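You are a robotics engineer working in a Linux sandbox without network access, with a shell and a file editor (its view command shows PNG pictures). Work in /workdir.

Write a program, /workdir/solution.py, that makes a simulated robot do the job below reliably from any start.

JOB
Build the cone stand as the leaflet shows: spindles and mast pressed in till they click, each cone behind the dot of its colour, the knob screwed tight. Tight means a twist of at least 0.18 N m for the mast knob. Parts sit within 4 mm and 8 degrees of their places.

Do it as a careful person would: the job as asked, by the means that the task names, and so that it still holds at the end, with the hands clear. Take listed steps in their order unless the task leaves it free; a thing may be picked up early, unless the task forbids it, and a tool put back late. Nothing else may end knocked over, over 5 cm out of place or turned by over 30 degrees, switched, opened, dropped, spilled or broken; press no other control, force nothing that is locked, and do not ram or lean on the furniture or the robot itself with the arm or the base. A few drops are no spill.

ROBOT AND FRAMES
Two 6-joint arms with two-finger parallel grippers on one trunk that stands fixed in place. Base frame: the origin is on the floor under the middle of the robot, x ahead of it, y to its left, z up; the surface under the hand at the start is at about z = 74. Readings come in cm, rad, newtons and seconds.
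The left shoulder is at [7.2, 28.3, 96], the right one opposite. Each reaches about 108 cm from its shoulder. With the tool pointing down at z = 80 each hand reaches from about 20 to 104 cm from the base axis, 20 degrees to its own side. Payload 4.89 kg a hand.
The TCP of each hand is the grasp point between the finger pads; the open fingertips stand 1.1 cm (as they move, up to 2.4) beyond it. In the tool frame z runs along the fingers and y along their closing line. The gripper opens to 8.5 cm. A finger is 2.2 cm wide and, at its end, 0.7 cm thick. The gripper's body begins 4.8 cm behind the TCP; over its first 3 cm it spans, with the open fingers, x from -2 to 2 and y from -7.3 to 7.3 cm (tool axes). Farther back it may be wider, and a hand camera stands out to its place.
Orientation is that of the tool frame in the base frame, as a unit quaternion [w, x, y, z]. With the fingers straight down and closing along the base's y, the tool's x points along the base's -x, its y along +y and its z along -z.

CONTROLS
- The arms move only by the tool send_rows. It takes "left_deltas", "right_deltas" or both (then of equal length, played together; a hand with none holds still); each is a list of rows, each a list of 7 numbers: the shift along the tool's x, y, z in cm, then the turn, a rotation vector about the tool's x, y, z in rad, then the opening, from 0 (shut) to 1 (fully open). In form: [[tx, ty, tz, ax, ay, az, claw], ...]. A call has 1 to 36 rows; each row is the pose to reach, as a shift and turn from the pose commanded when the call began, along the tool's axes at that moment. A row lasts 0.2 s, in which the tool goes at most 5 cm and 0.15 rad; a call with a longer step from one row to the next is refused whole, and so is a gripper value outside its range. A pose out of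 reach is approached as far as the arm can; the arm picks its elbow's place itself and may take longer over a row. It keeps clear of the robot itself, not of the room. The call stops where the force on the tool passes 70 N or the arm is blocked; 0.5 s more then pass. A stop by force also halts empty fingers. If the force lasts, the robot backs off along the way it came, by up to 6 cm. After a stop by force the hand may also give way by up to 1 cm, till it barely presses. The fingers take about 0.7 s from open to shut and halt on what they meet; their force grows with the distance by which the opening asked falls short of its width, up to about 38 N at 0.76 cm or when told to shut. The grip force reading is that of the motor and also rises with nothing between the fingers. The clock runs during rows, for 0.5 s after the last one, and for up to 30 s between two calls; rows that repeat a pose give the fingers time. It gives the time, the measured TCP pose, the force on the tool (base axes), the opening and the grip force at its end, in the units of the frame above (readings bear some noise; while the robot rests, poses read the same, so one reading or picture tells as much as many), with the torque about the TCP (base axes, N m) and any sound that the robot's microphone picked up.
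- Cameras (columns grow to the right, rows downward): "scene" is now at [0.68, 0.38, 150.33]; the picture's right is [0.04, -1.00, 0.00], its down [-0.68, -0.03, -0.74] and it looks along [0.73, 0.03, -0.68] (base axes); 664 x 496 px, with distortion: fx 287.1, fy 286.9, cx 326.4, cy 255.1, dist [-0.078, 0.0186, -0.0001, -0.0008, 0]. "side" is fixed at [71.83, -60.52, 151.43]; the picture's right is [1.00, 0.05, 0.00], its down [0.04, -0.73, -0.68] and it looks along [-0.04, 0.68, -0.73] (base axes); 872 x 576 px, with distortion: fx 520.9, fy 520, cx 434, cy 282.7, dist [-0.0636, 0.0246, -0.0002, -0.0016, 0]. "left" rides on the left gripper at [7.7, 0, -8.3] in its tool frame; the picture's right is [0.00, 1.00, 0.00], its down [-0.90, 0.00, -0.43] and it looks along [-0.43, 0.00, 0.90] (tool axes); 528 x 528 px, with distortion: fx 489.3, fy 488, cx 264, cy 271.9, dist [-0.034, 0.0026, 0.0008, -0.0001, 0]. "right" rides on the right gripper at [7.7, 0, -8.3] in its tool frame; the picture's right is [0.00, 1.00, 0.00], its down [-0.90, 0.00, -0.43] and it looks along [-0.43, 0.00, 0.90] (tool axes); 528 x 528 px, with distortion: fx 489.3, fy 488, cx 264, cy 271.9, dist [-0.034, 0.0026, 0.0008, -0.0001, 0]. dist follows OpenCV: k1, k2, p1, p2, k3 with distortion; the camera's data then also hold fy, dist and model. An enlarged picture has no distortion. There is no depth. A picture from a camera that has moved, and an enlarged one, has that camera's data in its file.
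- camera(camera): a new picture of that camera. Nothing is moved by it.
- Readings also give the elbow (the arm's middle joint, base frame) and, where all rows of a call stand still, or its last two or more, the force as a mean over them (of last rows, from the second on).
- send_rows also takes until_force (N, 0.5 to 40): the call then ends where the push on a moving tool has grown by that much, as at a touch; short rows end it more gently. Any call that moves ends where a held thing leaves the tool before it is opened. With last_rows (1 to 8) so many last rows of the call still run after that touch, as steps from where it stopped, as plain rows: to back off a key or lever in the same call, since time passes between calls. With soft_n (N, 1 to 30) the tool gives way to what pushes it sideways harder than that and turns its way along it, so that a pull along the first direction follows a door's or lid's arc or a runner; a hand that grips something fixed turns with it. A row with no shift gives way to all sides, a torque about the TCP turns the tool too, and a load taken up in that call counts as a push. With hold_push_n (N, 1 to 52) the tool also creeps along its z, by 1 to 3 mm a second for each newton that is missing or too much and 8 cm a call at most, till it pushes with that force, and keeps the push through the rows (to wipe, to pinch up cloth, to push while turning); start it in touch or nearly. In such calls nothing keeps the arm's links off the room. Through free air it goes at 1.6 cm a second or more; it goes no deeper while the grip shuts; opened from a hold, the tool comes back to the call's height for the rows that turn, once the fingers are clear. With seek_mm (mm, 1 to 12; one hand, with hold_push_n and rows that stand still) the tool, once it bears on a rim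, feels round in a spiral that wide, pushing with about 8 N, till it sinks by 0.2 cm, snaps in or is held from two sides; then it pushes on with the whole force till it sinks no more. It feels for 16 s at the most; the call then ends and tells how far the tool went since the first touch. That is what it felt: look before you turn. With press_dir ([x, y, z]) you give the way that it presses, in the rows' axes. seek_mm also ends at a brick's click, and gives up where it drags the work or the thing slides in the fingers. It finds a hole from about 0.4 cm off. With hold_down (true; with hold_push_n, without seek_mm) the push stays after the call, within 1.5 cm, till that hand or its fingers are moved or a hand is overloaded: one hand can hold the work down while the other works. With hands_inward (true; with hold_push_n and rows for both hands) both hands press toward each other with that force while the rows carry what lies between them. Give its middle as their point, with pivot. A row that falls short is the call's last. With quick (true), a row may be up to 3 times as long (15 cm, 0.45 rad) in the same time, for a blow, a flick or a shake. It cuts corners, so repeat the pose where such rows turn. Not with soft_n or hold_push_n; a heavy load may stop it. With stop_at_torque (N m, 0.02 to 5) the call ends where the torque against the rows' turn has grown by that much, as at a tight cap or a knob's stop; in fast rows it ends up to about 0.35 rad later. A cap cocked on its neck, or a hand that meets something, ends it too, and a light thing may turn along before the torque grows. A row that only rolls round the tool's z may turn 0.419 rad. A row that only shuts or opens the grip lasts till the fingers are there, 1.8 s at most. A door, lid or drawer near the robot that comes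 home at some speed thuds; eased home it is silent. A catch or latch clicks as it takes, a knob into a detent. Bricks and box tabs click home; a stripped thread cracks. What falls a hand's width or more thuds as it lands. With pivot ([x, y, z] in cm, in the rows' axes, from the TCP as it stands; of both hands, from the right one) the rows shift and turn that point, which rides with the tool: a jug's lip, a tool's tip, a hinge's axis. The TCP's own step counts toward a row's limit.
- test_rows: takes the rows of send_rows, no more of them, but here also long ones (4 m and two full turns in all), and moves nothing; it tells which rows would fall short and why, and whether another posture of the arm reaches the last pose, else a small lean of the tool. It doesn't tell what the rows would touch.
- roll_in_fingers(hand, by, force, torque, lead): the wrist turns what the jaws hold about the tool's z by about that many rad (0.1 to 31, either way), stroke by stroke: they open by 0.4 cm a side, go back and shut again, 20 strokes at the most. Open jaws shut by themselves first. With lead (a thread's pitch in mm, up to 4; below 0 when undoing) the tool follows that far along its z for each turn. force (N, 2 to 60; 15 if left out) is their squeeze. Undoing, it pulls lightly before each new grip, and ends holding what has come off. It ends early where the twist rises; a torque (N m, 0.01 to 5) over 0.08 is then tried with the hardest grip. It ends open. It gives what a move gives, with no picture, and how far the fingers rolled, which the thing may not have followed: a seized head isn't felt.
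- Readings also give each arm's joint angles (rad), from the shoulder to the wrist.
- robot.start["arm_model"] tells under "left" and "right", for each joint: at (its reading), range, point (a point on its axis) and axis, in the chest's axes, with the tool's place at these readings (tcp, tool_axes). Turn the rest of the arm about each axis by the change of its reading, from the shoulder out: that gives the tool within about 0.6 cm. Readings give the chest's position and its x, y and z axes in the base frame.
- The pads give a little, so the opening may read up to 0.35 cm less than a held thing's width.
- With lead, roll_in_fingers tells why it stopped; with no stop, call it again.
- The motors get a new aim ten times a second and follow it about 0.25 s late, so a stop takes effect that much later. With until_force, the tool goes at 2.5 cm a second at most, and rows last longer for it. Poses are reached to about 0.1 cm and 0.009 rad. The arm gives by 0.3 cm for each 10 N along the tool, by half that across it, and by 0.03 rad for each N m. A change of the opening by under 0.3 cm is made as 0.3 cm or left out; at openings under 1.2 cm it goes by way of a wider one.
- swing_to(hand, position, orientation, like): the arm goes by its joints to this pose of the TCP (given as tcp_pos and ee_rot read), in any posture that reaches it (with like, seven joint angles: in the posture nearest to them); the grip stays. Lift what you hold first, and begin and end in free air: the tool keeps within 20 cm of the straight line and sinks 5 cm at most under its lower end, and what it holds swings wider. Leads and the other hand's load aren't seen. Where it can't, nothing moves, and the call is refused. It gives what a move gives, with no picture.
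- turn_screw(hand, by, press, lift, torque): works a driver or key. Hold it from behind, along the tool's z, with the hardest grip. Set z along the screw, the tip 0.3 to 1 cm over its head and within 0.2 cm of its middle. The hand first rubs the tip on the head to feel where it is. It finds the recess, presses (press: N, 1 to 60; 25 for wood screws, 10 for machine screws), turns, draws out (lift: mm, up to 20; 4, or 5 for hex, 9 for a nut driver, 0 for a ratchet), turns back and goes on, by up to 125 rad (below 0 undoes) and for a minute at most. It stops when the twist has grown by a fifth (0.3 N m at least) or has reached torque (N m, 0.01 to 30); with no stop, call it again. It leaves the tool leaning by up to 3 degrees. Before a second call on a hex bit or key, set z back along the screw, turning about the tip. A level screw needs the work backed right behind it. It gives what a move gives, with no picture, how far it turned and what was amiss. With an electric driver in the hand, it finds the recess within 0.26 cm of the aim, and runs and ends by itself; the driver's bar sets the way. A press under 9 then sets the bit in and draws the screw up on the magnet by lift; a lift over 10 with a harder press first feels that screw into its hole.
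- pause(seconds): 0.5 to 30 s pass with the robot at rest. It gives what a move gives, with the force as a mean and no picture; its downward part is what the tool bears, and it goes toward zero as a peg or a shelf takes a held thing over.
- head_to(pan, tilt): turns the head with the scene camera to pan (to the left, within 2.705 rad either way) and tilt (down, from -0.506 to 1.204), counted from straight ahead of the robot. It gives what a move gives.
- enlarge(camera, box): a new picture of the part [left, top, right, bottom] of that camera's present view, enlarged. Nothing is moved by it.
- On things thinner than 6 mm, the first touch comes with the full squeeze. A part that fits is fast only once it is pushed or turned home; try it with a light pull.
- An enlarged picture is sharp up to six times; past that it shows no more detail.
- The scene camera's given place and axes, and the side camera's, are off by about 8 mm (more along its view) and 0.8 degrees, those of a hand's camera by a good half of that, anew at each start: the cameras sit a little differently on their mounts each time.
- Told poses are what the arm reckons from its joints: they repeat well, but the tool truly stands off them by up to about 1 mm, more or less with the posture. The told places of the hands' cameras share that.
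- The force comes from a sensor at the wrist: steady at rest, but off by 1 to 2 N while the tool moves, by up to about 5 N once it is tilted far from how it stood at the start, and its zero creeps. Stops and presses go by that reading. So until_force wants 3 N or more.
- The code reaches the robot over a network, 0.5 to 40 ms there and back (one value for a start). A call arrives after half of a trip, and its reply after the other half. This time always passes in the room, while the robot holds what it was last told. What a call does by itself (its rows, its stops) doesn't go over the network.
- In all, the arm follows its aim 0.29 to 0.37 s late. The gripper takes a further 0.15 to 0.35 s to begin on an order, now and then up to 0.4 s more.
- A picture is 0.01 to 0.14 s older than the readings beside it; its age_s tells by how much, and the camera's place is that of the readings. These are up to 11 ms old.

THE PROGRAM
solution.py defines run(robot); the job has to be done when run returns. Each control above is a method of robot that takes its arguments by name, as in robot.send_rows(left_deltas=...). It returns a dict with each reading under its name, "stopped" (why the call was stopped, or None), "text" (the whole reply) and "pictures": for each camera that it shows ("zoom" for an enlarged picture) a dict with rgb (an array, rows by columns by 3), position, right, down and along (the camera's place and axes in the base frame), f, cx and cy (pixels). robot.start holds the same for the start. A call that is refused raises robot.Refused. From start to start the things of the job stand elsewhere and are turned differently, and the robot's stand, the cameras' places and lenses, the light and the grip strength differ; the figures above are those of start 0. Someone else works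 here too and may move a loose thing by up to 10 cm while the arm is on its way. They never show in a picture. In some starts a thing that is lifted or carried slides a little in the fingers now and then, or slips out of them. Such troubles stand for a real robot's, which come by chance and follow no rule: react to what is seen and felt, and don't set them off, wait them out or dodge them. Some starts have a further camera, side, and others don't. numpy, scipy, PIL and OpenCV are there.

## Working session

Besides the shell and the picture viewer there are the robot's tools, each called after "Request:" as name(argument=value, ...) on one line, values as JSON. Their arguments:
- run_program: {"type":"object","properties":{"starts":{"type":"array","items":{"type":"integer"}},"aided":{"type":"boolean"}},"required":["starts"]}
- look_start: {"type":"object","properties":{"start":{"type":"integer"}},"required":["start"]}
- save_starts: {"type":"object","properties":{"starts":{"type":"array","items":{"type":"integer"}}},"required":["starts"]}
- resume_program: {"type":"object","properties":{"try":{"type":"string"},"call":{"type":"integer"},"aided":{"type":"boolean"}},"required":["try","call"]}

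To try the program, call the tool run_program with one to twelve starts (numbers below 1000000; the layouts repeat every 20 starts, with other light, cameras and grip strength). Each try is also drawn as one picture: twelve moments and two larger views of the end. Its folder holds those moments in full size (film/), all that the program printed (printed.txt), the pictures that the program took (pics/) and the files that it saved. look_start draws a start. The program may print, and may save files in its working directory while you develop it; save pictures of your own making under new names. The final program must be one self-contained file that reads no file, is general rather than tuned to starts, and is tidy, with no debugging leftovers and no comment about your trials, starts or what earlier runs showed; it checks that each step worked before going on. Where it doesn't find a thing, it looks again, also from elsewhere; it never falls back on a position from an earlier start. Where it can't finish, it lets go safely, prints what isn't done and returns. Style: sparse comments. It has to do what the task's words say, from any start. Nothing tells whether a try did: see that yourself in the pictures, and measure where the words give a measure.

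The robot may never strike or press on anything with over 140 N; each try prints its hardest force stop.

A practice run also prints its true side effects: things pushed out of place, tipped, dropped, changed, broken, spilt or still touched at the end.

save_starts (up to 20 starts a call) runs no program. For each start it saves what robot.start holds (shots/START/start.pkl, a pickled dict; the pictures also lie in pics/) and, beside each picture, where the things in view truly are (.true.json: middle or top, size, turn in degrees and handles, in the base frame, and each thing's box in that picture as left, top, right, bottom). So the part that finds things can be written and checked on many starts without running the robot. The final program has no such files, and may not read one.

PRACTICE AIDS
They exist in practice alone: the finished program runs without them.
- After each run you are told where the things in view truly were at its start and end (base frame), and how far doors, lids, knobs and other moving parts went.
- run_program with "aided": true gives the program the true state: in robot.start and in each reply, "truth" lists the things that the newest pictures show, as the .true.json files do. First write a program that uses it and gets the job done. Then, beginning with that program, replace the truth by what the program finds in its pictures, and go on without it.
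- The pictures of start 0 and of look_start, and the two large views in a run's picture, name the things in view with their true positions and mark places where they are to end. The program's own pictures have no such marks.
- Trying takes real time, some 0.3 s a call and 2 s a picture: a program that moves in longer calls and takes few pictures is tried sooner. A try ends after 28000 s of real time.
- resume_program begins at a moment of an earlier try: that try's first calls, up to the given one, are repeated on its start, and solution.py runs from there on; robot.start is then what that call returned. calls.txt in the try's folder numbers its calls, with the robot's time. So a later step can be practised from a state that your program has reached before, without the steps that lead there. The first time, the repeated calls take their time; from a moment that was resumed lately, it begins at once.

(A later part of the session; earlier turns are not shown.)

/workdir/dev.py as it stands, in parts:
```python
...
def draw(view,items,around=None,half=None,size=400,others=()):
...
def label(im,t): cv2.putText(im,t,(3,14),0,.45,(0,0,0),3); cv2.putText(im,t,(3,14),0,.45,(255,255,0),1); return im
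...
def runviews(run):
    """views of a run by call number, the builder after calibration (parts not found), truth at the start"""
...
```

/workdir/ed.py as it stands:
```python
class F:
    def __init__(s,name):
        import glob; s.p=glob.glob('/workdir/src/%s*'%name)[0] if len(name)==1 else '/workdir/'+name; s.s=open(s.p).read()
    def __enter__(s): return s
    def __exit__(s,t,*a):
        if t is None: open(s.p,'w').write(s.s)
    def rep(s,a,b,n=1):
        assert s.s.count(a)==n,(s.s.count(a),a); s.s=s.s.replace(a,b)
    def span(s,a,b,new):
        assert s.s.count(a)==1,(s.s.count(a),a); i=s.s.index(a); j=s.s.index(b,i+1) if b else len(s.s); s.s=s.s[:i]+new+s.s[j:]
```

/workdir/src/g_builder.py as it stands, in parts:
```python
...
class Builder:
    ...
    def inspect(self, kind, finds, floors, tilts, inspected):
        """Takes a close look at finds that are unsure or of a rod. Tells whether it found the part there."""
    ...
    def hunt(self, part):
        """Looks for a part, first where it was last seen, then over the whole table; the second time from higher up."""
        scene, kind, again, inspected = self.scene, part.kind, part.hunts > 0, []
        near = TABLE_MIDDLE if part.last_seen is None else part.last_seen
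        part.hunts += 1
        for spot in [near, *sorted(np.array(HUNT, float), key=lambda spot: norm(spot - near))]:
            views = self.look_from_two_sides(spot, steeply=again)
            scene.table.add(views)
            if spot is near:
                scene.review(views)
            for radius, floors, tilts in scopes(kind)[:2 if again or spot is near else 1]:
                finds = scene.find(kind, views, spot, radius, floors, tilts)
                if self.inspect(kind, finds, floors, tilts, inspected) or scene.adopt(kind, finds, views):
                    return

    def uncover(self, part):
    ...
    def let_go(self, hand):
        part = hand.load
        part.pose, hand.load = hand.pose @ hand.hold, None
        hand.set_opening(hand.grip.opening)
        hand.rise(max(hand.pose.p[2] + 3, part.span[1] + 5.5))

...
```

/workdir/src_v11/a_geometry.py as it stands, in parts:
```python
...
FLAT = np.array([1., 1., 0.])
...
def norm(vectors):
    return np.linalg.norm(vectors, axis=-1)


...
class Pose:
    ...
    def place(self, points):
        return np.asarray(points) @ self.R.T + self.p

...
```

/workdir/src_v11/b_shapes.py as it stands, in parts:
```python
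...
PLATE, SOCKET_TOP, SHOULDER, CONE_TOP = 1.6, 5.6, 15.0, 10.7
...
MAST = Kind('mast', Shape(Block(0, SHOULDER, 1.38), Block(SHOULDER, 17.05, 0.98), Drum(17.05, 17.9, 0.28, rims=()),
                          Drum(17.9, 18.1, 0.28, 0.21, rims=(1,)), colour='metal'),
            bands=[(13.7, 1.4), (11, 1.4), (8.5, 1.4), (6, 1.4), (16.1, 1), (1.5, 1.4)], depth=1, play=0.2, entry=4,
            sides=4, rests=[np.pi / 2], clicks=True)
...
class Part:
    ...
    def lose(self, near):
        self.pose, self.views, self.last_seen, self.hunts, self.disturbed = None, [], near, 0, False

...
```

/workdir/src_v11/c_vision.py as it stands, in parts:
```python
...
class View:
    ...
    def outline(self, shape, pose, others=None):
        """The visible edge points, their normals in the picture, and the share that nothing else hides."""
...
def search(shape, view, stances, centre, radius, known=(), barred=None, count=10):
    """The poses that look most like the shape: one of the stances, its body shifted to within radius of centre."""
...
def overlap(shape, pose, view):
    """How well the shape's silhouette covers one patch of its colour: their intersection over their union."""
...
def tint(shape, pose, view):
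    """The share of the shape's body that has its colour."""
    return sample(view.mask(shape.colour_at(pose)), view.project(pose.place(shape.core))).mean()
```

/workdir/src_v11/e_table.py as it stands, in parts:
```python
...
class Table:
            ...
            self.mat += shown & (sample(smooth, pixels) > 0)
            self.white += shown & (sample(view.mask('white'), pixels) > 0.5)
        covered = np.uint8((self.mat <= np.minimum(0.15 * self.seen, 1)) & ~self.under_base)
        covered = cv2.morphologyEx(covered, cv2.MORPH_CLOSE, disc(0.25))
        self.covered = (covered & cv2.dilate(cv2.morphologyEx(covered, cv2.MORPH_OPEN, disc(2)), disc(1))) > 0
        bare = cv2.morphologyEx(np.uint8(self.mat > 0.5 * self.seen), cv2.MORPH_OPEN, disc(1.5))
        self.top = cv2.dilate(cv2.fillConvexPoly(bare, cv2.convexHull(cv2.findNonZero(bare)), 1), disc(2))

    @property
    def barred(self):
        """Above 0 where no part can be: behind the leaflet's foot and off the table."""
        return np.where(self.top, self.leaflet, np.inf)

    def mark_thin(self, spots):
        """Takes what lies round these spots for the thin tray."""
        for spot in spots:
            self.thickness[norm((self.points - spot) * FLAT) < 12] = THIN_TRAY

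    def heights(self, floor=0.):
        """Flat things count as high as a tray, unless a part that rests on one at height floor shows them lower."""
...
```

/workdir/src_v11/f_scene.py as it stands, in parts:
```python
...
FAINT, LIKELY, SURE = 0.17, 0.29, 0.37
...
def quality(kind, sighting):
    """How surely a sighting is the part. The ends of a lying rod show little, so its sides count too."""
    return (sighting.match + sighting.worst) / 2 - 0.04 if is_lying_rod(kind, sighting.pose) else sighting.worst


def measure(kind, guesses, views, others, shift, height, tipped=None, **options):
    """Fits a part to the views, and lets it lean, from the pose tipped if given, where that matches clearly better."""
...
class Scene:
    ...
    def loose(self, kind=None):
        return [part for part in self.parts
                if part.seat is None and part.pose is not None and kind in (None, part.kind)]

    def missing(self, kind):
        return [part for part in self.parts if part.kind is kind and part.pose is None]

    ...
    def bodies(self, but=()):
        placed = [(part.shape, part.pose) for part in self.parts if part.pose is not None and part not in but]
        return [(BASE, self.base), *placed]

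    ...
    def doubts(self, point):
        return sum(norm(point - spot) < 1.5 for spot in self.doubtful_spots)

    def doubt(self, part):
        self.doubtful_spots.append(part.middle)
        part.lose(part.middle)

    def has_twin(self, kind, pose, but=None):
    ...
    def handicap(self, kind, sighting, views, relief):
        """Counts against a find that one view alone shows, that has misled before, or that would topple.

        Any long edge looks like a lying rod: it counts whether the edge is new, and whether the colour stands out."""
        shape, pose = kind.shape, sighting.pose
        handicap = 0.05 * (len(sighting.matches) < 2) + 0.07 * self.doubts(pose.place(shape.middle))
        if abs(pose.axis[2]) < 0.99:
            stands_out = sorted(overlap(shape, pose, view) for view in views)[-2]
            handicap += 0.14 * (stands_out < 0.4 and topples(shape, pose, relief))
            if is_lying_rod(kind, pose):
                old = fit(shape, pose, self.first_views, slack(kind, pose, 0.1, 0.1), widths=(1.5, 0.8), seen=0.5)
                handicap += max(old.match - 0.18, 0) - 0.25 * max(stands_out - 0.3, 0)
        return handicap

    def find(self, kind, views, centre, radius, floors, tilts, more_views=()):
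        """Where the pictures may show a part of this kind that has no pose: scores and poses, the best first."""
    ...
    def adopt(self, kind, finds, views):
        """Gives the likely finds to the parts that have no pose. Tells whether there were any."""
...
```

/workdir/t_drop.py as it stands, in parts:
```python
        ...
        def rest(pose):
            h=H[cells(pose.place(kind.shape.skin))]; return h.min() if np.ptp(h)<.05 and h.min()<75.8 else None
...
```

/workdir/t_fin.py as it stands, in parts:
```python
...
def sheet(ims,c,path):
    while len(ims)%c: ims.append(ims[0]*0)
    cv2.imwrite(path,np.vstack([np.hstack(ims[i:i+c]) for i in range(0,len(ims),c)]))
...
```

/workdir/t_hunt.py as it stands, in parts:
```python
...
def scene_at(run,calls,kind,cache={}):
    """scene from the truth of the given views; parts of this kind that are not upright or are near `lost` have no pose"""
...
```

Request:
run_program(starts=[104,63,46,51], aided=true)

```text
start 104: the program crashed; ended at 1503 s after 357 calls; force stops 0; side effects: none; picture: runs/040_start104/film.png
truly, at the start (base frame, cm): cone stand base middle [70.8, -2.0, 76.8], turned -79.0 degrees; felt pad middle [65.5, 16.5, 76.8], turned -90.0 degrees; cone holder middle [57.2, 12.5, 75.5], turned 90.0 degrees; felt pad middle [74.0, 16.5, 76.8], turned -90.0 degrees; cone holder middle [74.0, 24.5, 77.2], turned -90.0 degrees; felt pad middle [82.5, 16.5, 76.8], turned -90.0 degrees; cone holder middle [89.4, 31.8, 75.5], turned -70.0 degrees; embroidery cone middle [70.3, -21.1, 79.0], turned -87.0 degrees; embroidery cone middle [79.0, -20.6, 79.0], turned -87.0 degrees; embroidery cone middle [61.5, -21.6, 79.0], turned -87.0 degrees; thread guide middle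 [71.1, -36.8, 75.9], turned 3.0 degrees; spindle middle [65.5, 30.3, 78.6], turned -90.0 degrees; spindle middle [74.0, 30.3, 78.6], turned -90.0 degrees; spindle middle [82.5, 30.3, 78.6], turned -90.0 degrees; square mast middle [80.6, -27.8, 83.8], turned -87.0 degrees; mast knob middle [61.8, -30.9, 75.6], turned -87.0 degrees
truly, at the end (base frame, cm): cone stand base middle [70.8, -2.0, 76.8], turned -79.0 degrees; felt pad middle [68.1, 11.9, 77.0], turned 152.0 degrees; cone holder middle [57.2, 12.5, 75.5], turned 90.0 degrees; felt pad middle [74.0, 16.5, 76.8], turned -90.0 degrees; cone holder middle [74.0, 24.5, 77.2], turned -90.0 degrees; felt pad middle [82.5, 16.5, 76.8], turned -90.0 degrees; cone holder middle [89.4, 31.8, 75.5], turned -70.0 degrees; embroidery cone middle [70.3, -21.1, 79.0], turned -87.0 degrees; embroidery cone middle [79.0, -20.6, 79.0], turned -87.0 degrees; embroidery cone middle [61.5, -21.6, 79.0], turned -87.0 degrees; thread guide middle [71.1, -36.8, 75.9], turned 3.0 degrees; spindle middle [69.0, 9.7, 76.2], turned -169.0 degrees; spindle middle [68.1, 5.1, 78.5], turned -165.0 degrees; spindle middle [69.5, -2.3, 78.5], turned -90.0 degrees; square mast middle [80.6, -27.8, 83.8], turned -87.0 degrees; mast knob middle [61.8, -30.9, 75.6], turned -87.0 degrees
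run_path("solution.py")["run"](Robot())
  File "solution.py", line 1928, in run
    try: _run(Spy(robot))
         ~~~~^^^^^^^^^^^^
  File "solution.py", line 1843, in run
    builder.build()
    ~~~~~~~~~~~~~^^
  File "solution.py", line 1835, in build
    self.fill([(kind, Pose((*hole, z))) for kind, hole in zip(kinds, HOLES)])
    ~~~~~~~~~^^^^^^^^^^^^^^^^^^^^^^^^^^^^^^^^^^^^^^^^^^^^^^^^^^^^^^^^^^^^^^^^
  File "solution.py", line 1966, in fill
    try: return _fill(s, places)
                ~~~~~^^^^^^^^^^^
  File "solution.py", line 1809, in fill
    self.advance(places)
    ~~~~~~~~~~~~^^^^^^^^
  File "solution.py", line 1878, in g
    try: r = f(self, *a, **k)
             ~^^^^^^^^^^^^^^^
  File "solution.py", line 1785, in advance
    return self.hunt(part)
           ~~~~~~~~~^^^^^^
  File "solution.py", line 1878, in g
    try: r = f(self, *a, **k)
             ~^^^^^^^^^^^^^^^
  File "solution.py", line 1418, in hunt
    views = self.look_from_two_sides(spot, steeply=again)
  File "solution.py", line 1334, in look_from_two_sides
    return [self.overview(hand, point[0] - back, point[1] + aside * side, -yaw * side) for side in (1, -1)]
            ~~~~~~~~~~~~~^^^^^^^^^^^^^^^^^^^^^^^^^^^^^^^^^^^^^^^^^^^^^^^^^^^^^^^^^^^^^
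  File "solution.py", line 1325, in overview
    hand.go(Pose([x, y, self.high + 6 * bool(hand.load)], spin(yaw) @ DOWN))
    ~~~~~~~^^^^^^^^^^^^^^^^^^^^^^^^^^^^^^^^^^^^^^^^^^^^^^^^^^^^^^^^^^^^^^^^^
  File "solution.py", line 1960, in go
    return _go(h, goal)
  File "solution.py", line 819, in go
    if self.follow(poses[:21] + poses[:21][-1:] * 2):
       ~~~~~~~~~~~^^^^^^^^^^^^^^^^^^^^^^^^^^^^^^^^^^
  File "solution.py", line 814, in follow
    return self.send([np.r_[step.p, rotvec(step.R)] for step in steps], **options)
           ~~~~~~~~~^^^^^^^^^^^^^^^^^^^^^^^^^^^^^^^^^^^^^^^^^^^^^^^^^^^^^^^^^^^^^^
  File "solution.py", line 802, in send
    self.play(steps, self.opening if openings is None else openings, **options)
    ~~~~~~~~~^^^^^^^^^^^^^^^^^^^^^^^^^^^^^^^^^^^^^^^^^^^^^^^^^^^^^^^^^^^^^^^^^^
  File "solution.py", line 796, in play
    self.reply = self.robot.send_rows(**{f'{self.side}_deltas': rows.tolist()}, **options)
                 ~~~~~~~~~~~~~~~~~~~~^^^^^^^^^^^^^^^^^^^^^^^^^^^^^^^^^^^^^^^^^^^^^^^^^^^^^
  File "solution.py", line 1866, in call
    if NOW[0] > globals().get('CAP', 1500): raise SystemError('time cap')
                                            ^^^^^^^^^^^^^^^^^^^^^^^^^^^^^
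SystemError: time cap

start 63: the program crashed; ended at 1535 s after 590 calls; force stops 0; side effects: none; picture: runs/040_start63/film.png
truly, at the start (base frame, cm): cone stand base middle [72.6, -4.9, 76.8], turned -82.0 degrees; felt pad middle [66.2, 17.4, 76.8], turned -91.0 degrees; cone holder middle [58.9, 17.5, 75.5], turned -139.0 degrees; felt pad middle [74.7, 17.3, 76.8], turned -91.0 degrees; cone holder middle [74.8, 25.3, 77.2], turned -91.0 degrees; felt pad middle [83.2, 17.2, 76.8], turned -91.0 degrees; cone holder middle [91.5, 23.9, 75.5], turned 63.0 degrees; embroidery cone middle [74.0, -23.2, 79.0], turned -90.0 degrees; embroidery cone middle [82.8, -23.2, 79.0], turned -90.0 degrees; embroidery cone middle [65.2, -23.2, 79.0], turned -90.0 degrees; thread guide middle [74.0, -38.9, 75.9], turned 0.0 degrees; spindle middle [66.3, 31.2, 78.6], turned -91.0 degrees; spindle middle [74.8, 31.1, 78.6], turned -91.0 degrees; spindle middle [83.3, 31.0, 78.6], turned -91.0 degrees; square mast middle [84.0, -30.5, 83.8], turned -90.0 degrees; mast knob middle [65.0, -32.5, 75.6], turned -90.0 degrees
truly, at the end (base frame, cm): cone stand base middle [72.6, -4.9, 76.8], turned -82.0 degrees; felt pad middle [70.3, 2.3, 75.9], turned -157.0 degrees; cone holder middle [71.3, -5.1, 77.8], turned -171.0 degrees; felt pad middle [72.2, -12.5, 75.9], turned -142.0 degrees; cone holder middle [70.2, 2.4, 77.7], turned -142.0 degrees; felt pad middle [71.3, -5.1, 75.9], turned -98.0 degrees; cone holder middle [72.3, -12.6, 77.7], turned 14.0 degrees; embroidery cone middle [70.2, 2.5, 80.4], turned -38.0 degrees; embroidery cone middle [71.4, -5.3, 80.4], turned 5.0 degrees; embroidery cone middle [72.3, -12.5, 80.4], turned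 -143.0 degrees; thread guide middle [74.0, -38.9, 75.9], turned 0.0 degrees; spindle middle [72.2, -12.5, 78.5], turned 106.0 degrees; spindle middle [70.3, 2.4, 78.5], turned -113.0 degrees; spindle middle [71.2, -5.1, 78.5], turned -113.0 degrees; square mast middle [72.3, -0.6, 76.6], turned -61.0 degrees; mast knob middle [65.0, -32.5, 75.6], turned -90.0 degrees
olution.py")["run"](Robot())
  File "solution.py", line 1928, in run
    try: _run(Spy(robot))
         ~~~~^^^^^^^^^^^^
  File "solution.py", line 1843, in run
    builder.build()
    ~~~~~~~~~~~~~^^
  File "solution.py", line 1837, in build
    self.fill([(kind, Pose((*SOCKET, PLATE + z), spin(-np.pi / 2)))])
    ~~~~~~~~~^^^^^^^^^^^^^^^^^^^^^^^^^^^^^^^^^^^^^^^^^^^^^^^^^^^^^^^^
  File "solution.py", line 1966, in fill
    try: return _fill(s, places)
                ~~~~~^^^^^^^^^^^
  File "solution.py", line 1809, in fill
    self.advance(places)
    ~~~~~~~~~~~~^^^^^^^^
  File "solution.py", line 1878, in g
    try: r = f(self, *a, **k)
             ~^^^^^^^^^^^^^^^
  File "solution.py", line 1785, in advance
    return self.hunt(part)
           ~~~~~~~~~^^^^^^
  File "solution.py", line 1878, in g
    try: r = f(self, *a, **k)
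             ~^^^^^^^^^^^^^^^
  File "solution.py", line 1424, in hunt
    if self.inspect(kind, finds, floors, tilts, inspected) or scene.adopt(kind, finds, views):
       ~~~~~~~~~~~~^^^^^^^^^^^^^^^^^^^^^^^^^^^^^^^^^^^^^^^
  File "solution.py", line 1878, in g
    try: r = f(self, *a, **k)
             ~^^^^^^^^^^^^^^^
  File "solution.py", line 1407, in inspect
    views = self.look_closely(spot, kind.shape.radius)
  File "solution.py", line 1343, in look_closely
    self.travel(hand, pose)
    ~~~~~~~~~~~^^^^^^^^^^^^
  File "solution.py", line 1461, in travel
    hand.go(over)
    ~~~~~~~^^^^^^
  File "solution.py", line 1960, in go
    return _go(h, goal)
  File "solution.py", line 819, in go
    if self.follow(poses[:21] + poses[:21][-1:] * 2):
       ~~~~~~~~~~~^^^^^^^^^^^^^^^^^^^^^^^^^^^^^^^^^^
  File "solution.py", line 814, in follow
    return self.send([np.r_[step.p, rotvec(step.R)] for step in steps], **options)
           ~~~~~~~~~^^^^^^^^^^^^^^^^^^^^^^^^^^^^^^^^^^^^^^^^^^^^^^^^^^^^^^^^^^^^^^
  File "solution.py", line 802, in send
    self.play(steps, self.opening if openings is None else openings, **options)
    ~~~~~~~~~^^^^^^^^^^^^^^^^^^^^^^^^^^^^^^^^^^^^^^^^^^^^^^^^^^^^^^^^^^^^^^^^^^
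  File "solution.py", line 796, in play
    self.reply = self.robot.send_rows(**{f'{self.side}_deltas': rows.tolist()}, **options)
                 ~~~~~~~~~~~~~~~~~~~~^^^^^^^^^^^^^^^^^^^^^^^^^^^^^^^^^^^^^^^^^^^^^^^^^^^^^
  File "solution.py", line 1866, in call
    if NOW[0] > globals().get('CAP', 1500): raise SystemError('time cap')
                                            ^^^^^^^^^^^^^^^^^^^^^^^^^^^^^
SystemError: time cap

start 46: the program ran to its end; ended at 1156 s after 573 calls; force stops 0; side effects: none; picture: runs/040_start46/film.png
truly, at the start (base frame, cm): cone stand base middle [77.9, -3.8, 76.8], turned -89.0 degrees; felt pad middle [71.5, 15.2, 76.8], turned -91.0 degrees; cone holder middle [89.1, 6.7, 75.5], turned 123.0 degrees; felt pad middle [80.0, 15.1, 76.8], turned -91.0 degrees; cone holder middle [80.1, 23.1, 77.2], turned -91.0 degrees; felt pad middle [88.5, 15.0, 76.8], turned -91.0 degrees; cone holder middle [60.7, 18.0, 75.5], turned 25.0 degrees; embroidery cone middle [77.2, -23.6, 79.0], turned -87.0 degrees; embroidery cone middle [86.0, -23.2, 79.0], turned -87.0 degrees; embroidery cone middle [68.4, -24.0, 79.0], turned -87.0 degrees; thread guide middle [77.9, -39.3, 75.9], turned 3.0 degrees; spindle middle [71.6, 29.0, 78.6], turned -91.0 degrees; spindle middle [80.1, 28.9, 78.6], turned -91.0 degrees; spindle middle [88.6, 28.8, 78.6], turned -91.0 degrees; square mast middle [87.5, -30.5, 83.8], turned -87.0 degrees; mast knob middle [68.6, -33.3, 75.6], turned -87.0 degrees
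truly, at the end (base frame, cm): cone stand base middle [77.9, -3.8, 76.8], turned -89.0 degrees; felt pad middle [76.5, -3.9, 75.9], turned -103.0 degrees; cone holder middle [76.3, 3.6, 77.7], turned 79.0 degrees; felt pad middle [76.4, 3.6, 75.9], turned -119.0 degrees; cone holder middle [76.6, -11.3, 77.7], turned -149.0 degrees; felt pad middle [76.6, -11.4, 75.9], turned -149.0 degrees; cone holder middle [76.5, -3.8, 77.7], turned 12.0 degrees; embroidery cone middle [76.4, 3.7, 80.4], turned -42.0 degrees; embroidery cone middle [76.5, -3.8, 80.4], turned 3.0 degrees; embroidery cone middle [76.7, -11.2, 80.4], turned -26.0 degrees; thread guide middle [79.3, -3.8, 91.7], turned -90.0 degrees; spindle middle [76.5, -3.9, 78.5], turned -119.0 degrees; spindle middle [76.4, 3.6, 78.5], turned -29.0 degrees; spindle middle [76.6, -11.4, 78.5], turned -119.0 degrees; square mast middle [81.7, -3.8, 84.7], turned 91.0 degrees; mast knob middle [81.7, -3.8, 93.6], turned 180.0 degrees
105 check_hold the spindle is no longer held
388 check_hold the cone holder is no longer held
551 examine the blue cone is not where it was
Trying again, since the blue cone is not where it was.
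608 check_hold the mast is no longer held
650 check_hold the mast is no longer held
732 advance the mast cannot be put in as it is held
Trying again, since the mast cannot be put in as it is held.
771 track_base the base is not where it was
787 track_base the base is not where it was
884 check_hold the thread guide is no longer held
988 check_hold the knob is no longer held
The knob is tight at 0.34 N m.

start 51: the program ran to its end; ended at 1471 s after 633 calls; force stops 0; side effects: none; picture: runs/040_start51/film.png
truly, at the start (base frame, cm): cone stand base middle [75.8, 1.6, 76.8], turned -88.0 degrees; felt pad middle [72.5, 21.7, 76.8], turned -90.0 degrees; cone holder middle [64.4, 28.8, 75.3], turned -91.0 degrees; felt pad middle [81.0, 21.7, 76.8], turned -90.0 degrees; cone holder middle [81.0, 29.7, 77.2], turned -90.0 degrees; felt pad middle [89.5, 21.8, 76.8], turned -90.0 degrees; cone holder middle [79.1, 41.7, 75.5], turned -75.0 degrees; embroidery cone middle [77.8, -17.7, 79.0], turned -92.0 degrees; embroidery cone middle [86.6, -18.1, 79.0], turned -92.0 degrees; embroidery cone middle [69.0, -17.3, 79.0], turned -92.0 degrees; thread guide middle [77.1, -33.4, 75.9], turned -2.0 degrees; spindle middle [72.5, 35.5, 78.6], turned -90.0 degrees; spindle middle [81.0, 35.5, 78.6], turned -90.0 degrees; spindle middle [89.5, 35.6, 78.6], turned -90.0 degrees; square mast middle [87.5, -25.4, 83.8], turned -92.0 degrees; mast knob middle [68.4, -26.6, 75.6], turned -92.0 degrees
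truly, at the end (base frame, cm): cone stand base middle [75.8, 1.6, 76.8], turned -88.0 degrees; felt pad middle [74.3, 1.6, 75.9], turned -132.0 degrees; cone holder middle [74.3, 1.6, 77.7], turned 165.0 degrees; felt pad middle [74.2, 9.1, 75.9], turned -132.0 degrees; cone holder middle [74.1, 9.1, 77.7], turned -177.0 degrees; felt pad middle [74.6, -6.0, 75.9], turned -162.0 degrees; cone holder middle [74.6, -6.0, 77.7], turned 142.0 degrees; embroidery cone middle [74.3, 9.1, 80.4], turned -61.0 degrees; embroidery cone middle [74.2, 1.7, 80.4], turned -77.0 degrees; embroidery cone middle [74.7, -6.1, 80.4], turned -47.0 degrees; thread guide middle [77.2, 1.7, 91.7], turned -89.0 degrees; spindle middle [74.2, 9.1, 78.5], turned 27.0 degrees; spindle middle [74.4, 1.6, 78.5], turned -118.0 degrees; spindle middle [74.6, -5.9, 78.5], turned -116.0 degrees; square mast middle [79.6, 1.8, 84.7], turned -88.0 degrees; mast knob middle [79.6, 1.8, 93.6], turned 18.0 degrees
117 check_hold the spindle is no longer held
271 advance the left hand was stopped: stopped in row 5 (left hand): the held thing left the tool; the commanded pose is now the measured one
Trying again, since the left hand was stopped: stopped in row 5 (left hand): the held thing left the tool; the commanded pose is now the measured one.
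440 check_hold the cone holder is no longer held
495 advance the left hand was stopped: stopped in row 4 (left hand): the held thing left the tool; the commanded pose is now the measured one
Trying again, since the left hand was stopped: stopped in row 4 (left hand): the held thing left the tool; the commanded pose is now the measured one.
496 check_hold the cone holder is no longer held
684 check_hold the mast is no longer held
778 check_hold the mast is no longer held
931 track_base the base is not where it was
948 track_base the base is not where it was
1022 finish the mast does not sit in its place
Trying again, since the mast does not sit in its place.
1211 check_hold the thread guide is no longer held
1317 check_hold the knob is no longer held
The knob is tight at 0.24 N m.
```

```bash
cd /workdir; ./lg 040_start104 'DROP|find |examine|!!|hunt|plan|DONE|inspect|take |drag|move_aside' 260 | sed -n '12,100p' | grep -v ways_to | cut -c1-240
```

```text
 42 90.7 examine spindle [65.66 30.28 74.31] ax[ 0. 0 1.] yaw-0 m[0.66 0.64] w[0.56 0.59] tint0.87 ERR[ 0.15 -0.02 -0.19] tilt0 yaw-90.0
 44 93.5 examine spindle [65.64 30.3 74.36] ax[ 0. 0 1.] yaw0 m[0.54 0.55] w[0.48 0.48] tint0.87 ERR[ 0.13 0 -0.14] tilt0 yaw-90.0
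 46 97.7 take hold [0.07 0. 8.12] ax[-0.01 0. -1. ] yaw180 w1.20
 50 104.5 DROP spindle [68.03 5.09 85.42] ax[0. 0. 1.] yaw-19
 52 105.8 !! check_hold Trouble the spindle is no longer held
 58 113.9 find ('felt pad', 'r22', ['s0.40 [68.24 11.92 76.62] ax[-0.35 0.02 0.94] yaw4 ERR[ 0.04 0.03 -0.1 ] tilt157 yaw152.0'])
 58 113.9 find ('spindle', 'r22', [])
 58 113.9 inspect False
 58 113.9 find ('spindle', 'r16', ['s0.23 [ 66.78 -11.85 77.3 ] ax[-0.32 0.22 0.92] yaw145 ERR[ -3.52 -20.64 4.88] tilt91 yaw-169.0'])
 63 156.9 find ('spindle', 'r4', [])
 63 156.9 inspect False
 68 194.9 find ('spindle', 'r22', [])
 68 194.9 inspect False
 72 208.6 find ('spindle', 'r22', ['s0.26 [66.05 -5.2 76.37] ax[0. 0. 1.] yaw-0 ERR[ -2.95 -14.9 4.27] tilt91 yaw-169.0'])
 76 235.0 find ('spindle', 'r4', [])
 76 235.0 inspect False
 82 256.6 find ('spindle', 'r22', [])
 82 256.6 inspect False
 86 268.8 find ('spindle', 'r22', [])
 86 268.8 inspect False
 91 291.0 find ('spindle', 'r22', [])
 91 291.0 inspect False
 95 302.0 find ('spindle', 'r22', ['s0.26 [ 67.08 -16.07 75.76] ax[0. 0.02 1. ] yaw0 ERR[ -1.91 -25.68 3.66] tilt91 yaw-169.0'])
 99 324.9 find ('spindle', 'r4', ['s0.25 [66.88 -9.48 75.8 ] ax[ 0.01 -0.98 -0.19] yaw37 ERR[ -2.08 -23.2 -1.18] tilt91 yaw-169.0'])
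 99 324.9 inspect False
105 341.3 find ('spindle', 'r22', [])
105 341.3 inspect False
109 348.0 find ('spindle', 'r22', ['s0.28 [73.64 31.08 77.86] ax[-0.02 -0.03 1. ] yaw-0 ERR[-0.44 0.65 3.36] tilt0 yaw-90.0'])
113 357.2 find ('spindle', 'r4', [])
113 357.2 inspect False
119 367.6 find ('spindle', 'r22', [])
119 367.6 inspect False
123 374.4 find ('spindle', 'r22', ['s0.28 [ 89.77 -66.26 77.9 ] ax[ 0. 1. -0.] yaw-90 ERR[ 20.78 -71.86 1.7 ] tilt91 yaw-169.0', 's0.28 [ 98.48 -56.87 78.01] ax[-0.01 -1. 0. ] yaw-91 ERR[ 29.42 -70.67 1.81] tilt91 yaw-169.0', 's0.24 [ 93.33
127 400.8 find ('spindle', 'r4', ['s0.28 [ 91.64 -65.16 73.95] ax[0 1. -0.] yaw-90 ERR[ 22.62 -70.76 -2.24] tilt91 yaw-169.0', 's0.27 [ 99.2 -57.54 74.39] ax[-1. 0 -0.06] yaw-146 ERR[ 26.11 -67.24 -2.05] tilt91 yaw-169.0', 's0.27 [ 90.76 -5
131 429.7 find ('spindle', 'r4', ['s0.36 [ 99.15 -57.6 74.17] ax[-1. 0 -0.] yaw0 ERR[ 26.05 -67.3 -2.02] tilt91 yaw-169.0', 's0.34 [ 89.67 -59.81 76.45] ax[1. 0. 0.02] yaw85 ERR[ 24.77 -69.5 0.34] tilt91 yaw-169.0', 's0.33 [ 99. -59.27 78.5
131 429.7 inspect True
131 429.7 hunt ok
131 429.7 plan spindle left z6.7 tilt0.00 w1.2/2.9 [74.08 30.29 82.65] ax[ 0. 0. -1.] yaw-180
135 463.4 examine spindle [74.09 30.31 74.47] ax[0 0 1.] yaw-0 m[0.64 0.6 ] w[0.61 0.57] tint1.00 ERR[ 0.08 0.01 -0.03] tilt0 yaw-90.0
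137 466.0 examine spindle [74.12 30.31 74.38] ax[0 0 1.] yaw0 m[0.62 0.62] w[0.55 0.55] tint1.00 ERR[ 0.11 0.01 -0.12] tilt0 yaw-90.0
140 471.8 take hold [-0.02 0. 8.11] ax[0 0. -1.] yaw180 w1.20
141 473.0 !! advance Trouble the left hand was stopped: stopped in row 4 (left hand): the held thing left the tool; the commanded pose is now the measured one
143 474.3 !! check_hold Trouble the spindle is no longer held
149 482.5 find ('spindle', 'r22', ['s0.35 [74.05 30.25 74.54] ax[0. 0. 1.] yaw-0 ERR[0.04 0.05 0.04] tilt0 yaw-102.0'])
153 503.8 find ('spindle', 'r4', ['s0.51 [74.03 30.25 74.58] ax[0 0 1.] yaw-0 ERR[0.02 0.05 0.08] tilt0 yaw-102.0'])
153 503.8 inspect True
153 503.8 hunt ok
153 503.8 plan spindle left z6.7 tilt0.00 w1.2/2.9 [74.03 30.25 82.7 ] ax[ 0. 0. -1.] yaw-135
155 505.9 examine spindle [74.02 30.26 74.61] ax[0 0. 1.] yaw45 m[0.53 0.54] w[0.5 0.49] tint1.00 ERR[0.01 0.06 0.11] tilt0 yaw-102.0
157 508.5 examine spindle [74.06 30.32 74.45] ax[0 0. 1.] yaw45 m[0.51 0.51] w[0.48 0.47] tint1.00 ERR[ 0.05 0.12 -0.05] tilt0 yaw-102.0
159 513.0 take hold [-0.03 0 8.15] ax[0 0. -1.] yaw180 w1.20
172 533.2 finish ==== DONE spindle
172 533.2 plan spindle left z6.7 tilt0.00 w1.2/2.9 [82.54 30.31 82.72] ax[ 0. 0. -1.] yaw180
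174 536.4 examine spindle [82.51 30.3 74.55] ax[ 0. 0 1.] yaw-0 m[0.6 0.64] w[0.58 0.59] tint1.00 ERR[ 0. 0 0.05] tilt0 yaw-90.0
176 538.9 examine spindle [82.52 30.28 74.55] ax[0. 0. 1.] yaw0 m[0.57 0.57] w[0.52 0.52] tint1.00 ERR[ 0.01 -0.02 0.05] tilt0 yaw-90.0
178 543.2 take hold [ 0.01 0 8.13] ax[ 0. 0. -1.] yaw180 w1.20
208 623.4 finish ==== DONE spindle
208 623.4 move_aside False
208 623.4 drag False
214 636.8 find ('spindle', 'r22', ['s0.28 [101.55 -59.76 74.11] ax[-0.01 -1. 0 ] yaw89 ERR[ 31.99 -61.56 -4.38] tilt0 yaw-90.0', 's0.24 [ 99.24 -67.39 74.23] ax[-1. 0. -0.] yaw-0 ERR[ 25.64 -65.08 -4.26] tilt0 yaw-90.0', 's0.22 [ 99.94 -57.
218 661.2 find ('spindle', 'r4', ['s0.30 [ 99.06 -59.6 77.91] ax[-1. 0 -0.] yaw-180 ERR[ 25.46 -57.31 -0.6 ] tilt0 yaw-90.0', 's0.30 [ 99.14 -67.42 74.15] ax[-1. 0 -0.01] yaw-180 ERR[ 25.54 -65.14 -4.38] tilt0 yaw-90.0', 's0.29 [ 99.07 -65.
218 661.2 inspect True
218 661.2 hunt ok
218 661.2 plan spindle right z4.6 tilt0.79 w1.2/2.9 [ 93.46 -59.62 78.9 ] ax[ 0.71 0. -0.71] yaw-180
220 685.8 !! examine Trouble the spindle is not where it was
227 696.4 find ('spindle', 'r22', ['s0.29 [ 91.64 -59.77 74.01] ax[ 0.01 -1. 0.01] yaw-175 ERR[ 22.18 -61.57 -4.43] tilt0 yaw-90.0', 's0.27 [101.52 -59.75 74.19] ax[-0.01 -1. 0 ] yaw89 ERR[ 31.96 -61.55 -4.3 ] tilt0 yaw-90.0', 's0.23 [ 91.6
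231 721.2 find ('spindle', 'r4', ['s0.28 [ 99.17 -67.41 74.13] ax[-1. -0.01 -0.02] yaw-180 ERR[ 25.57 -65.13 -4.44] tilt0 yaw-90.0', 's0.27 [ 91.11 -67.45 77.59] ax[0 1. -0.01] yaw90 ERR[ 21.61 -61.05 -0.94] tilt0 yaw-90.0', 's0.27 [ 98.89 
235 751.6 find ('spindle', 'r4', ['s0.29 [ 99.15 -67.44 74.12] ax[-1. 0 -0.] yaw-180 ERR[ 25.55 -65.16 -4.4 ] tilt0 yaw-90.0', 's0.29 [ 99.06 -65.29 77.92] ax[-1. 0 -0.] yaw-180 ERR[ 25.46 -62.99 -0.61] tilt0 yaw-90.0', 's0.28 [101.26 -65.1
235 751.6 inspect True
235 751.6 hunt ok
235 751.6 move_aside False
235 751.6 drag False
240 780.8 find ('spindle', 'r22', ['s0.32 [ 91.62 -65.17 74.22] ax[ 0. 1. -0.] yaw-90 ERR[ 22.13 -58.77 -4.27] tilt0 yaw-90.0', 's0.28 [101.67 -65.16 73.94] ax[-0.04 1. 0.04] yaw18 ERR[ 32.01 -58.77 -4.4 ] tilt0 yaw-90.0', 's0.24 [101.41 -5
244 805.9 find ('spindle', 'r4', ['s0.27 [ 91.17 -66.84 77.2 ] ax[-0.02 0.98 0.18] yaw90 ERR[ 21.57 -60.51 -0.56] tilt0 yaw-90.0', 's0.25 [ 98.91 -66.09 76.35] ax[-1. -0.01 -0.03] yaw-97 ERR[ 25.31 -63.82 -2.27] tilt0 yaw-90.0', 's0.24 [ 91
248 839.9 find ('spindle', 'r4', ['s0.31 [ 99.15 -64.92 77.8 ] ax[-1. 0 -0.] yaw-180 ERR[ 25.55 -62.63 -0.71] tilt0 yaw-90.0', 's0.30 [ 99.74 -57.32 77.58] ax[ 0. -1. -0.] yaw90 ERR[ 30.24 -59.12 -0.91] tilt0 yaw-90.0', 's0.27 [101.9 -57.61
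248 839.9 inspect True
248 839.9 hunt ok
248 839.9 plan spindle right z4.6 tilt0.79 w1.2/2.9 [ 93.55 -64.93 78.8 ] ax[ 0.71 0. -0.71] yaw-180
250 864.2 !! examine Trouble the spindle is not where it was
257 874.8 find ('spindle', 'r22', ['s0.29 [ 91.58 -65.2 74.24] ax[ 0.01 1. 0 ] yaw-91 ERR[ 22.11 -58.8 -4.25] tilt0 yaw-90.0', 's0.26 [101.65 -65.18 73.94] ax[-0.04 1. 0.04] yaw103 ERR[ 31.99 -58.79 -4.39] tilt0 yaw-90.0', 's0.25 [101.43 -5
261 900.3 find ('spindle', 'r4', ['s0.27 [ 91.5 -59.87 74.45] ax[ 0. -1. 0.] yaw-90 ERR[ 22.01 -61.67 -4.05] tilt0 yaw-90.0', 's0.26 [ 91.12 -59.87 77.34] ax[ 0. -1. 0.] yaw-90 ERR[ 21.63 -61.67 -1.15] tilt0 yaw-90.0', 's0.25 [ 89.45 -59.87
265 931.6 find ('spindle', 'r4', ['s0.30 [ 99.74 -57.32 77.59] ax[ 0. -1. -0.] yaw90 ERR[ 30.24 -59.12 -0.9 ] tilt0 yaw-90.0', 's0.28 [ 99.14 -58.5 76.27] ax[-1. 0 -0.] yaw-180 ERR[ 25.54 -56.21 -2.24] tilt0 yaw-90.0', 's0.28 [101.92 -67.47
```

```bash
cd /workdir && ./lg 040_start63 'DROP|find |examine|!!|hunt|plan|DONE|inspect|take |drag|move_aside' 260 | grep -v ways_to | awk '/DROP mast/{f=1} f' | cut -c1-240 | head -70
```

```text
505 1156.1 DROP mast [ 78.36 -10.96 85.47] ax[0 0. 1.] yaw6
507 1157.4 !! check_hold Trouble the mast is no longer held
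513 1166.8 find ('mast', 'r22', ['s0.37 [ 80.63 -20.24 76.39] ax[-0.17 0.99 0. ] yaw94 ERR[ 0.78 0.37 -1.81] tilt72 yaw-78.0', 's0.34 [ 81.2 -19.92 75.35] ax[-0.29 0.9 0.31] yaw65 ERR[ 0.23 -0.05 0 ] tilt72 yaw-78.0'])
517 1204.7 find ('mast', 'r4', ['s0.37 [ 81. -19.98 75.43] ax[-0.29 0.91 0.3 ] yaw105 ERR[ 0.04 -0.07 -0.02] tilt72 yaw-78.0'])
517 1204.7 inspect True
517 1204.7 hunt ok
517 1204.7 plan mast right z13.7 tilt1.26 w1.4/2.3 [76.98 -7.55 81. ] ax[ 0. -0.01 -1. ] yaw-72
519 1236.3 examine mast [ 81. -19.97 75.42] ax[-0.29 0.91 0.3 ] yaw108 m[0.52 0.52] w[0.37 0.43] tint1.00 ERR[ 0.05 -0.06 -0.03] tilt72 yaw-78.0
521 1239.2 examine mast [ 81. -19.97 75.41] ax[-0.29 0.91 0.3 ] yaw108 m[0.56 0.53] w[0.43 0.49] tint1.00 ERR[ 0.06 -0.06 -0.04] tilt72 yaw-78.0
521 1239.2 !! take Trouble there is no room to grip the mast
523 1242.4 plan mast right z6.0 tilt1.57 w1.4/3.1 [ 79.38 -14.93 78.58] ax[-0.09 0.29 -0.95] yaw-72
525 1244.6 examine mast [ 81.01 -19.97 75.43] ax[-0.29 0.91 0.3 ] yaw108 m[0.58 0.54] w[0.39 0.43] tint1.00 ERR[ 0.05 -0.07 -0.02] tilt72 yaw-78.0
527 1247.5 examine mast [ 81.03 -19.96 75.42] ax[-0.29 0.91 0.3 ] yaw108 m[0.6 0.57] w[0.4 0.42] tint1.00 ERR[ 0.06 -0.06 -0.03] tilt72 yaw-78.0
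530 1254.5 take hold [ 5.88 0 1.1 ] ax[-1. 0. -0.] yaw180 w1.40
538 1268.4 move_aside True
538 1268.4 plan mast right z8.5 tilt0.79 w1.4/3.1 [52.4 -4.74 76.37] ax[-0.61 -0.35 -0.71] yaw-150
541 1272.8 examine mast [44.52 -9.62 75.07] ax[0.85 0.53 0. ] yaw32 m[0.88 0.92] w[0.88 0.91] tint1.00 ERR[ 0.19 -0.03 0.38] tilt90 yaw32.0
544 1278.7 examine mast [44.41 -9.67 74.73] ax[0.85 0.53 0. ] yaw32 m[0.76 0.8 ] w[0.75 0.79] tint1.00 ERR[ 0.08 -0.07 0.04] tilt90 yaw32.0
548 1285.6 take hold [ 5.45 0 7.98] ax[-0.7 0. -0.71] yaw180 w1.40
552 1293.8 DROP mast [66.9 -6.31 87.13] ax[0.37 0.2 0.91] yaw9
554 1295.1 !! check_hold Trouble the mast is no longer held
560 1305.0 find ('mast', 'r22', ['s0.28 [64.4 -4.91 76.55] ax[ 0.88 0.48 0 ] yaw-62 ERR[ 0.04 0.04 -0.07] tilt90 yaw-61.0', 's0.22 [ 75.99 -20.25 74.02] ax[0 0. 1.] yaw-0 ERR[ 3.69 -19.64 6.47] tilt90 yaw-61.0'])
564 1340.2 find ('mast', 'r4', ['s0.30 [64.4 -4.93 76.49] ax[0.88 0.48 0. ] yaw-61 ERR[ 0.04 0.02 -0.08] tilt90 yaw-61.0'])
564 1340.2 inspect True
564 1340.2 hunt ok
564 1340.2 plan mast left z13.7 tilt0.94 w1.4/3.1 [77.14 2.05 77.69] ax[-0.51 -0.28 -0.81] yaw29
569 1371.0 !! examine Trouble the mast is not where it was
576 1383.9 find ('mast', 'r22', ['s0.20 [62.55 12.82 74.8 ] ax[0 0 1.] yaw-2 ERR[-9.75 13.42 7.25] tilt90 yaw-61.0', 's0.17 [62.49 12.82 76.75] ax[ 0. 0 1.] yaw-1 ERR[-9.8 13.42 9.2 ] tilt90 yaw-61.0'])
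580 1422.2 find ('mast', 'r4', [])
580 1422.2 inspect False
580 1422.2 find ('mast', 'r16', ['s0.25 [64.42 -4.92 76.54] ax[ 0.87 0.49 -0.01] yaw-62 ERR[ 0.04 0.08 -0.11] tilt90 yaw-61.0', 's0.20 [62.55 12.82 74.8 ] ax[0 0 1.] yaw-2 ERR[-9.75 13.42 7.25] tilt90 yaw-61.0'])
584 1461.4 find ('mast', 'r4', ['s0.25 [64.42 -4.92 76.46] ax[0.87 0.49 0. ] yaw-61 ERR[ 0.03 0.08 -0.13] tilt90 yaw-61.0', 's0.18 [77.14 0.89 83.32] ax[-0.87 -0.49 0. ] yaw-172 ERR[-3.07 -2.91 6.72] tilt90 yaw-61.0', 's0.17 [67.24 -8.75 74
584 1461.4 inspect False
589 1499.6 find ('mast', 'r22', ['s0.25 [ 91.16 -10.47 76.23] ax[ 0.02 -1. 0.01] yaw-29 ERR[ 19.01 -18.92 -0.31] tilt90 yaw-61.0', 's0.22 [90.45 -0.86 77.07] ax[-0.02 1. 0. ] yaw149 ERR[17.96 8.79 0.47] tilt90 yaw-61.0'])
 return self.hunt(part)
 File "solution.py", line 1424, in hunt
 if self.inspect(kind, finds, floors, tilts, inspected) or scene.adopt(kind, finds, views):
 File "solution.py", line 1407, in inspect
```

```bash
cd /workdir && cat > /tmp/e4.py <<'E'
from ed import F
with F('f') as f:
    f.rep('''        self.doubtful_spots.append(part.middle)
        part.lose(part.middle)
''', '''        self.doubtful_spots.append(part.middle)
        part.lose(part.last_seen if part.strayed(part.middle) else part.middle)
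''')
    f.rep('''        Any long edge looks like a lying rod: it counts whether the edge is new, and whether the colour stands out."""
        shape, pose = kind.shape, sighting.pose
        handicap = 0.05 * (len(sighting.matches) < 2) + 0.07 * self.doubts(pose.place(shape.middle))
''', '''        Any long edge looks like a lying rod: it counts whether the edge is new, whether the colour stands out,
        and how far the rod would have rolled."""
        shape, pose, middle = kind.shape, sighting.pose, sighting.pose.place(kind.shape.middle)
        handicap = 0.05 * (len(sighting.matches) < 2) + 0.07 * self.doubts(middle)
''')
    f.rep('''- 0.25 * max(stands_out - 0.3, 0)
''', '''- 0.25 * max(stands_out - 0.3, 0)
                handicap += 0.0025 * min(part.strayed(middle) for part in self.missing(kind))
''')
with F('b') as f:
    f.rep('''    @property
    def middle(self):
        return self.pose.place(self.shape.middle)
''', '''    def strayed(self, point):
        """How far the point lies beyond the range in which a lost part mostly comes to rest."""
        return 0 if self.last_seen is None else max(norm((point - self.last_seen) * FLAT) - 25, 0)

    @property
    def middle(self):
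        return self.pose.place(self.shape.middle)
''')
with F('g') as f:
    f.rep('''        part.pose, hand.load = hand.pose @ hand.hold, None
''', '''        part.pose, part.last_seen, hand.load = hand.pose @ hand.hold, None, None
''')
    f.rep('''                finds = scene.find(kind, views, spot, radius, floors, tilts)
                if self.inspect(kind, finds, floors, tilts, inspected) or scene.adopt(kind, finds, views):
                    return
''', '''                finds = [(score, pose) for score, pose in scene.find(kind, views, spot, radius, floors, tilts)
                         if score > LIKELY or not part.strayed(pose.p)]
                if self.inspect(kind, finds, floors, tilts, inspected) or scene.adopt(kind, finds, views):
                    return
            if not again and any(other.disturbed for other in scene.loose()):  # That one may hide it.
                return
''')
E
PYTHONPATH=/workdir python3 /tmp/e4.py; cat > t_63.py <<'E'
from t_hunt import *
run='040_start63'
b,V,T0=runviews('runs/'+run); ks=[k for k in sorted(V) if 560<k<572]; print(ks)
sc,views,tr=scene_at(run,ks[:2],MAST); part=sc.missing(MAST)[0]
f=sc.find(MAST,views,np.array([72.3,-.6,76.6]),4,[.6,PLATE],[0,np.pi/2]); print([(s,p.p,p.axis) for s,p in f])
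pose=f[0][1]; others=sc.bodies(); v=V[ks[2]]; shape=MAST.shape
best=measure(MAST,[pose]+search(shape,v,[pose],pose.place(shape.core.mean(0)),2,count=1),views+[v],others,.3,.3,widths=(6,3,1.5,.8))
print(best.pose.p,best.match,best.worst,best.matches,'q',quality(MAST,best),'ov',overlap(shape,best.pose,v),'tint',tint(shape,best.pose,v),'share',v.outline(shape,pose,others)[2])
sheet([label(draw(V[k],[(shape,best.pose)],None,None,450,others),str(k)) for k in ks[:3]],3)
E
timeout 200 python3 t_63.py
```

```text
[562, 564, 569]
Traceback (most recent call last):
  File "/workdir/t_63.py", line 5, in <module>
    f=sc.find(MAST,views,np.array([72.3,-.6,76.6]),4,[.6,PLATE],[0,np.pi/2]); print([(s,p.p,p.axis) for s,p in f])
  File "<string>", line 196, in find
NameError: name 'DBG' is not defined
```

View /workdir/v/a.png

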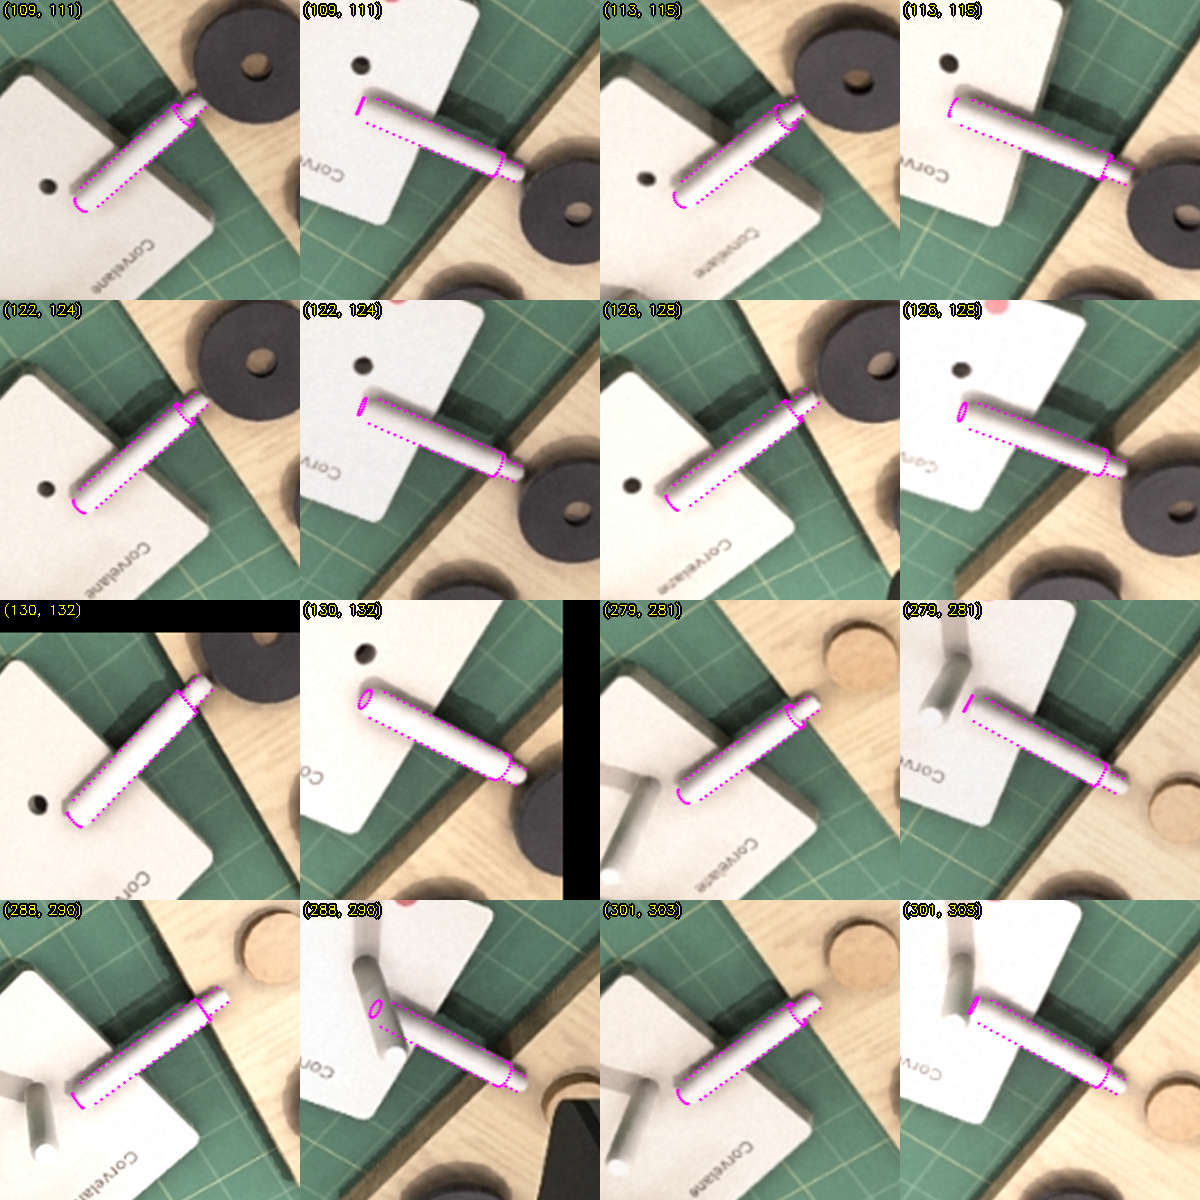

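```bash
cd /workdir && sed -i 's/^run=/import dev; dev.DBG=lambda *a:0\nrun=/' t_63.py && timeout 200 python3 t_63.py
```

```text
[562, 564, 569]
[(np.float64(0.30396987207461756), array([64.401, -4.934, 76.495]), array([0.877, 0.481, 0.004]))]
[64.401 -4.932 76.519] 0.39587892988873674 0.2872810628880303 [np.float64(0.40880083165466186), np.float64(0.38121024629906614), np.float64(0.3829570281228117)] q 0.30157999638838356 ov 0.1341996983858055 tint 0.5253906 share 0.7076923076923077
```

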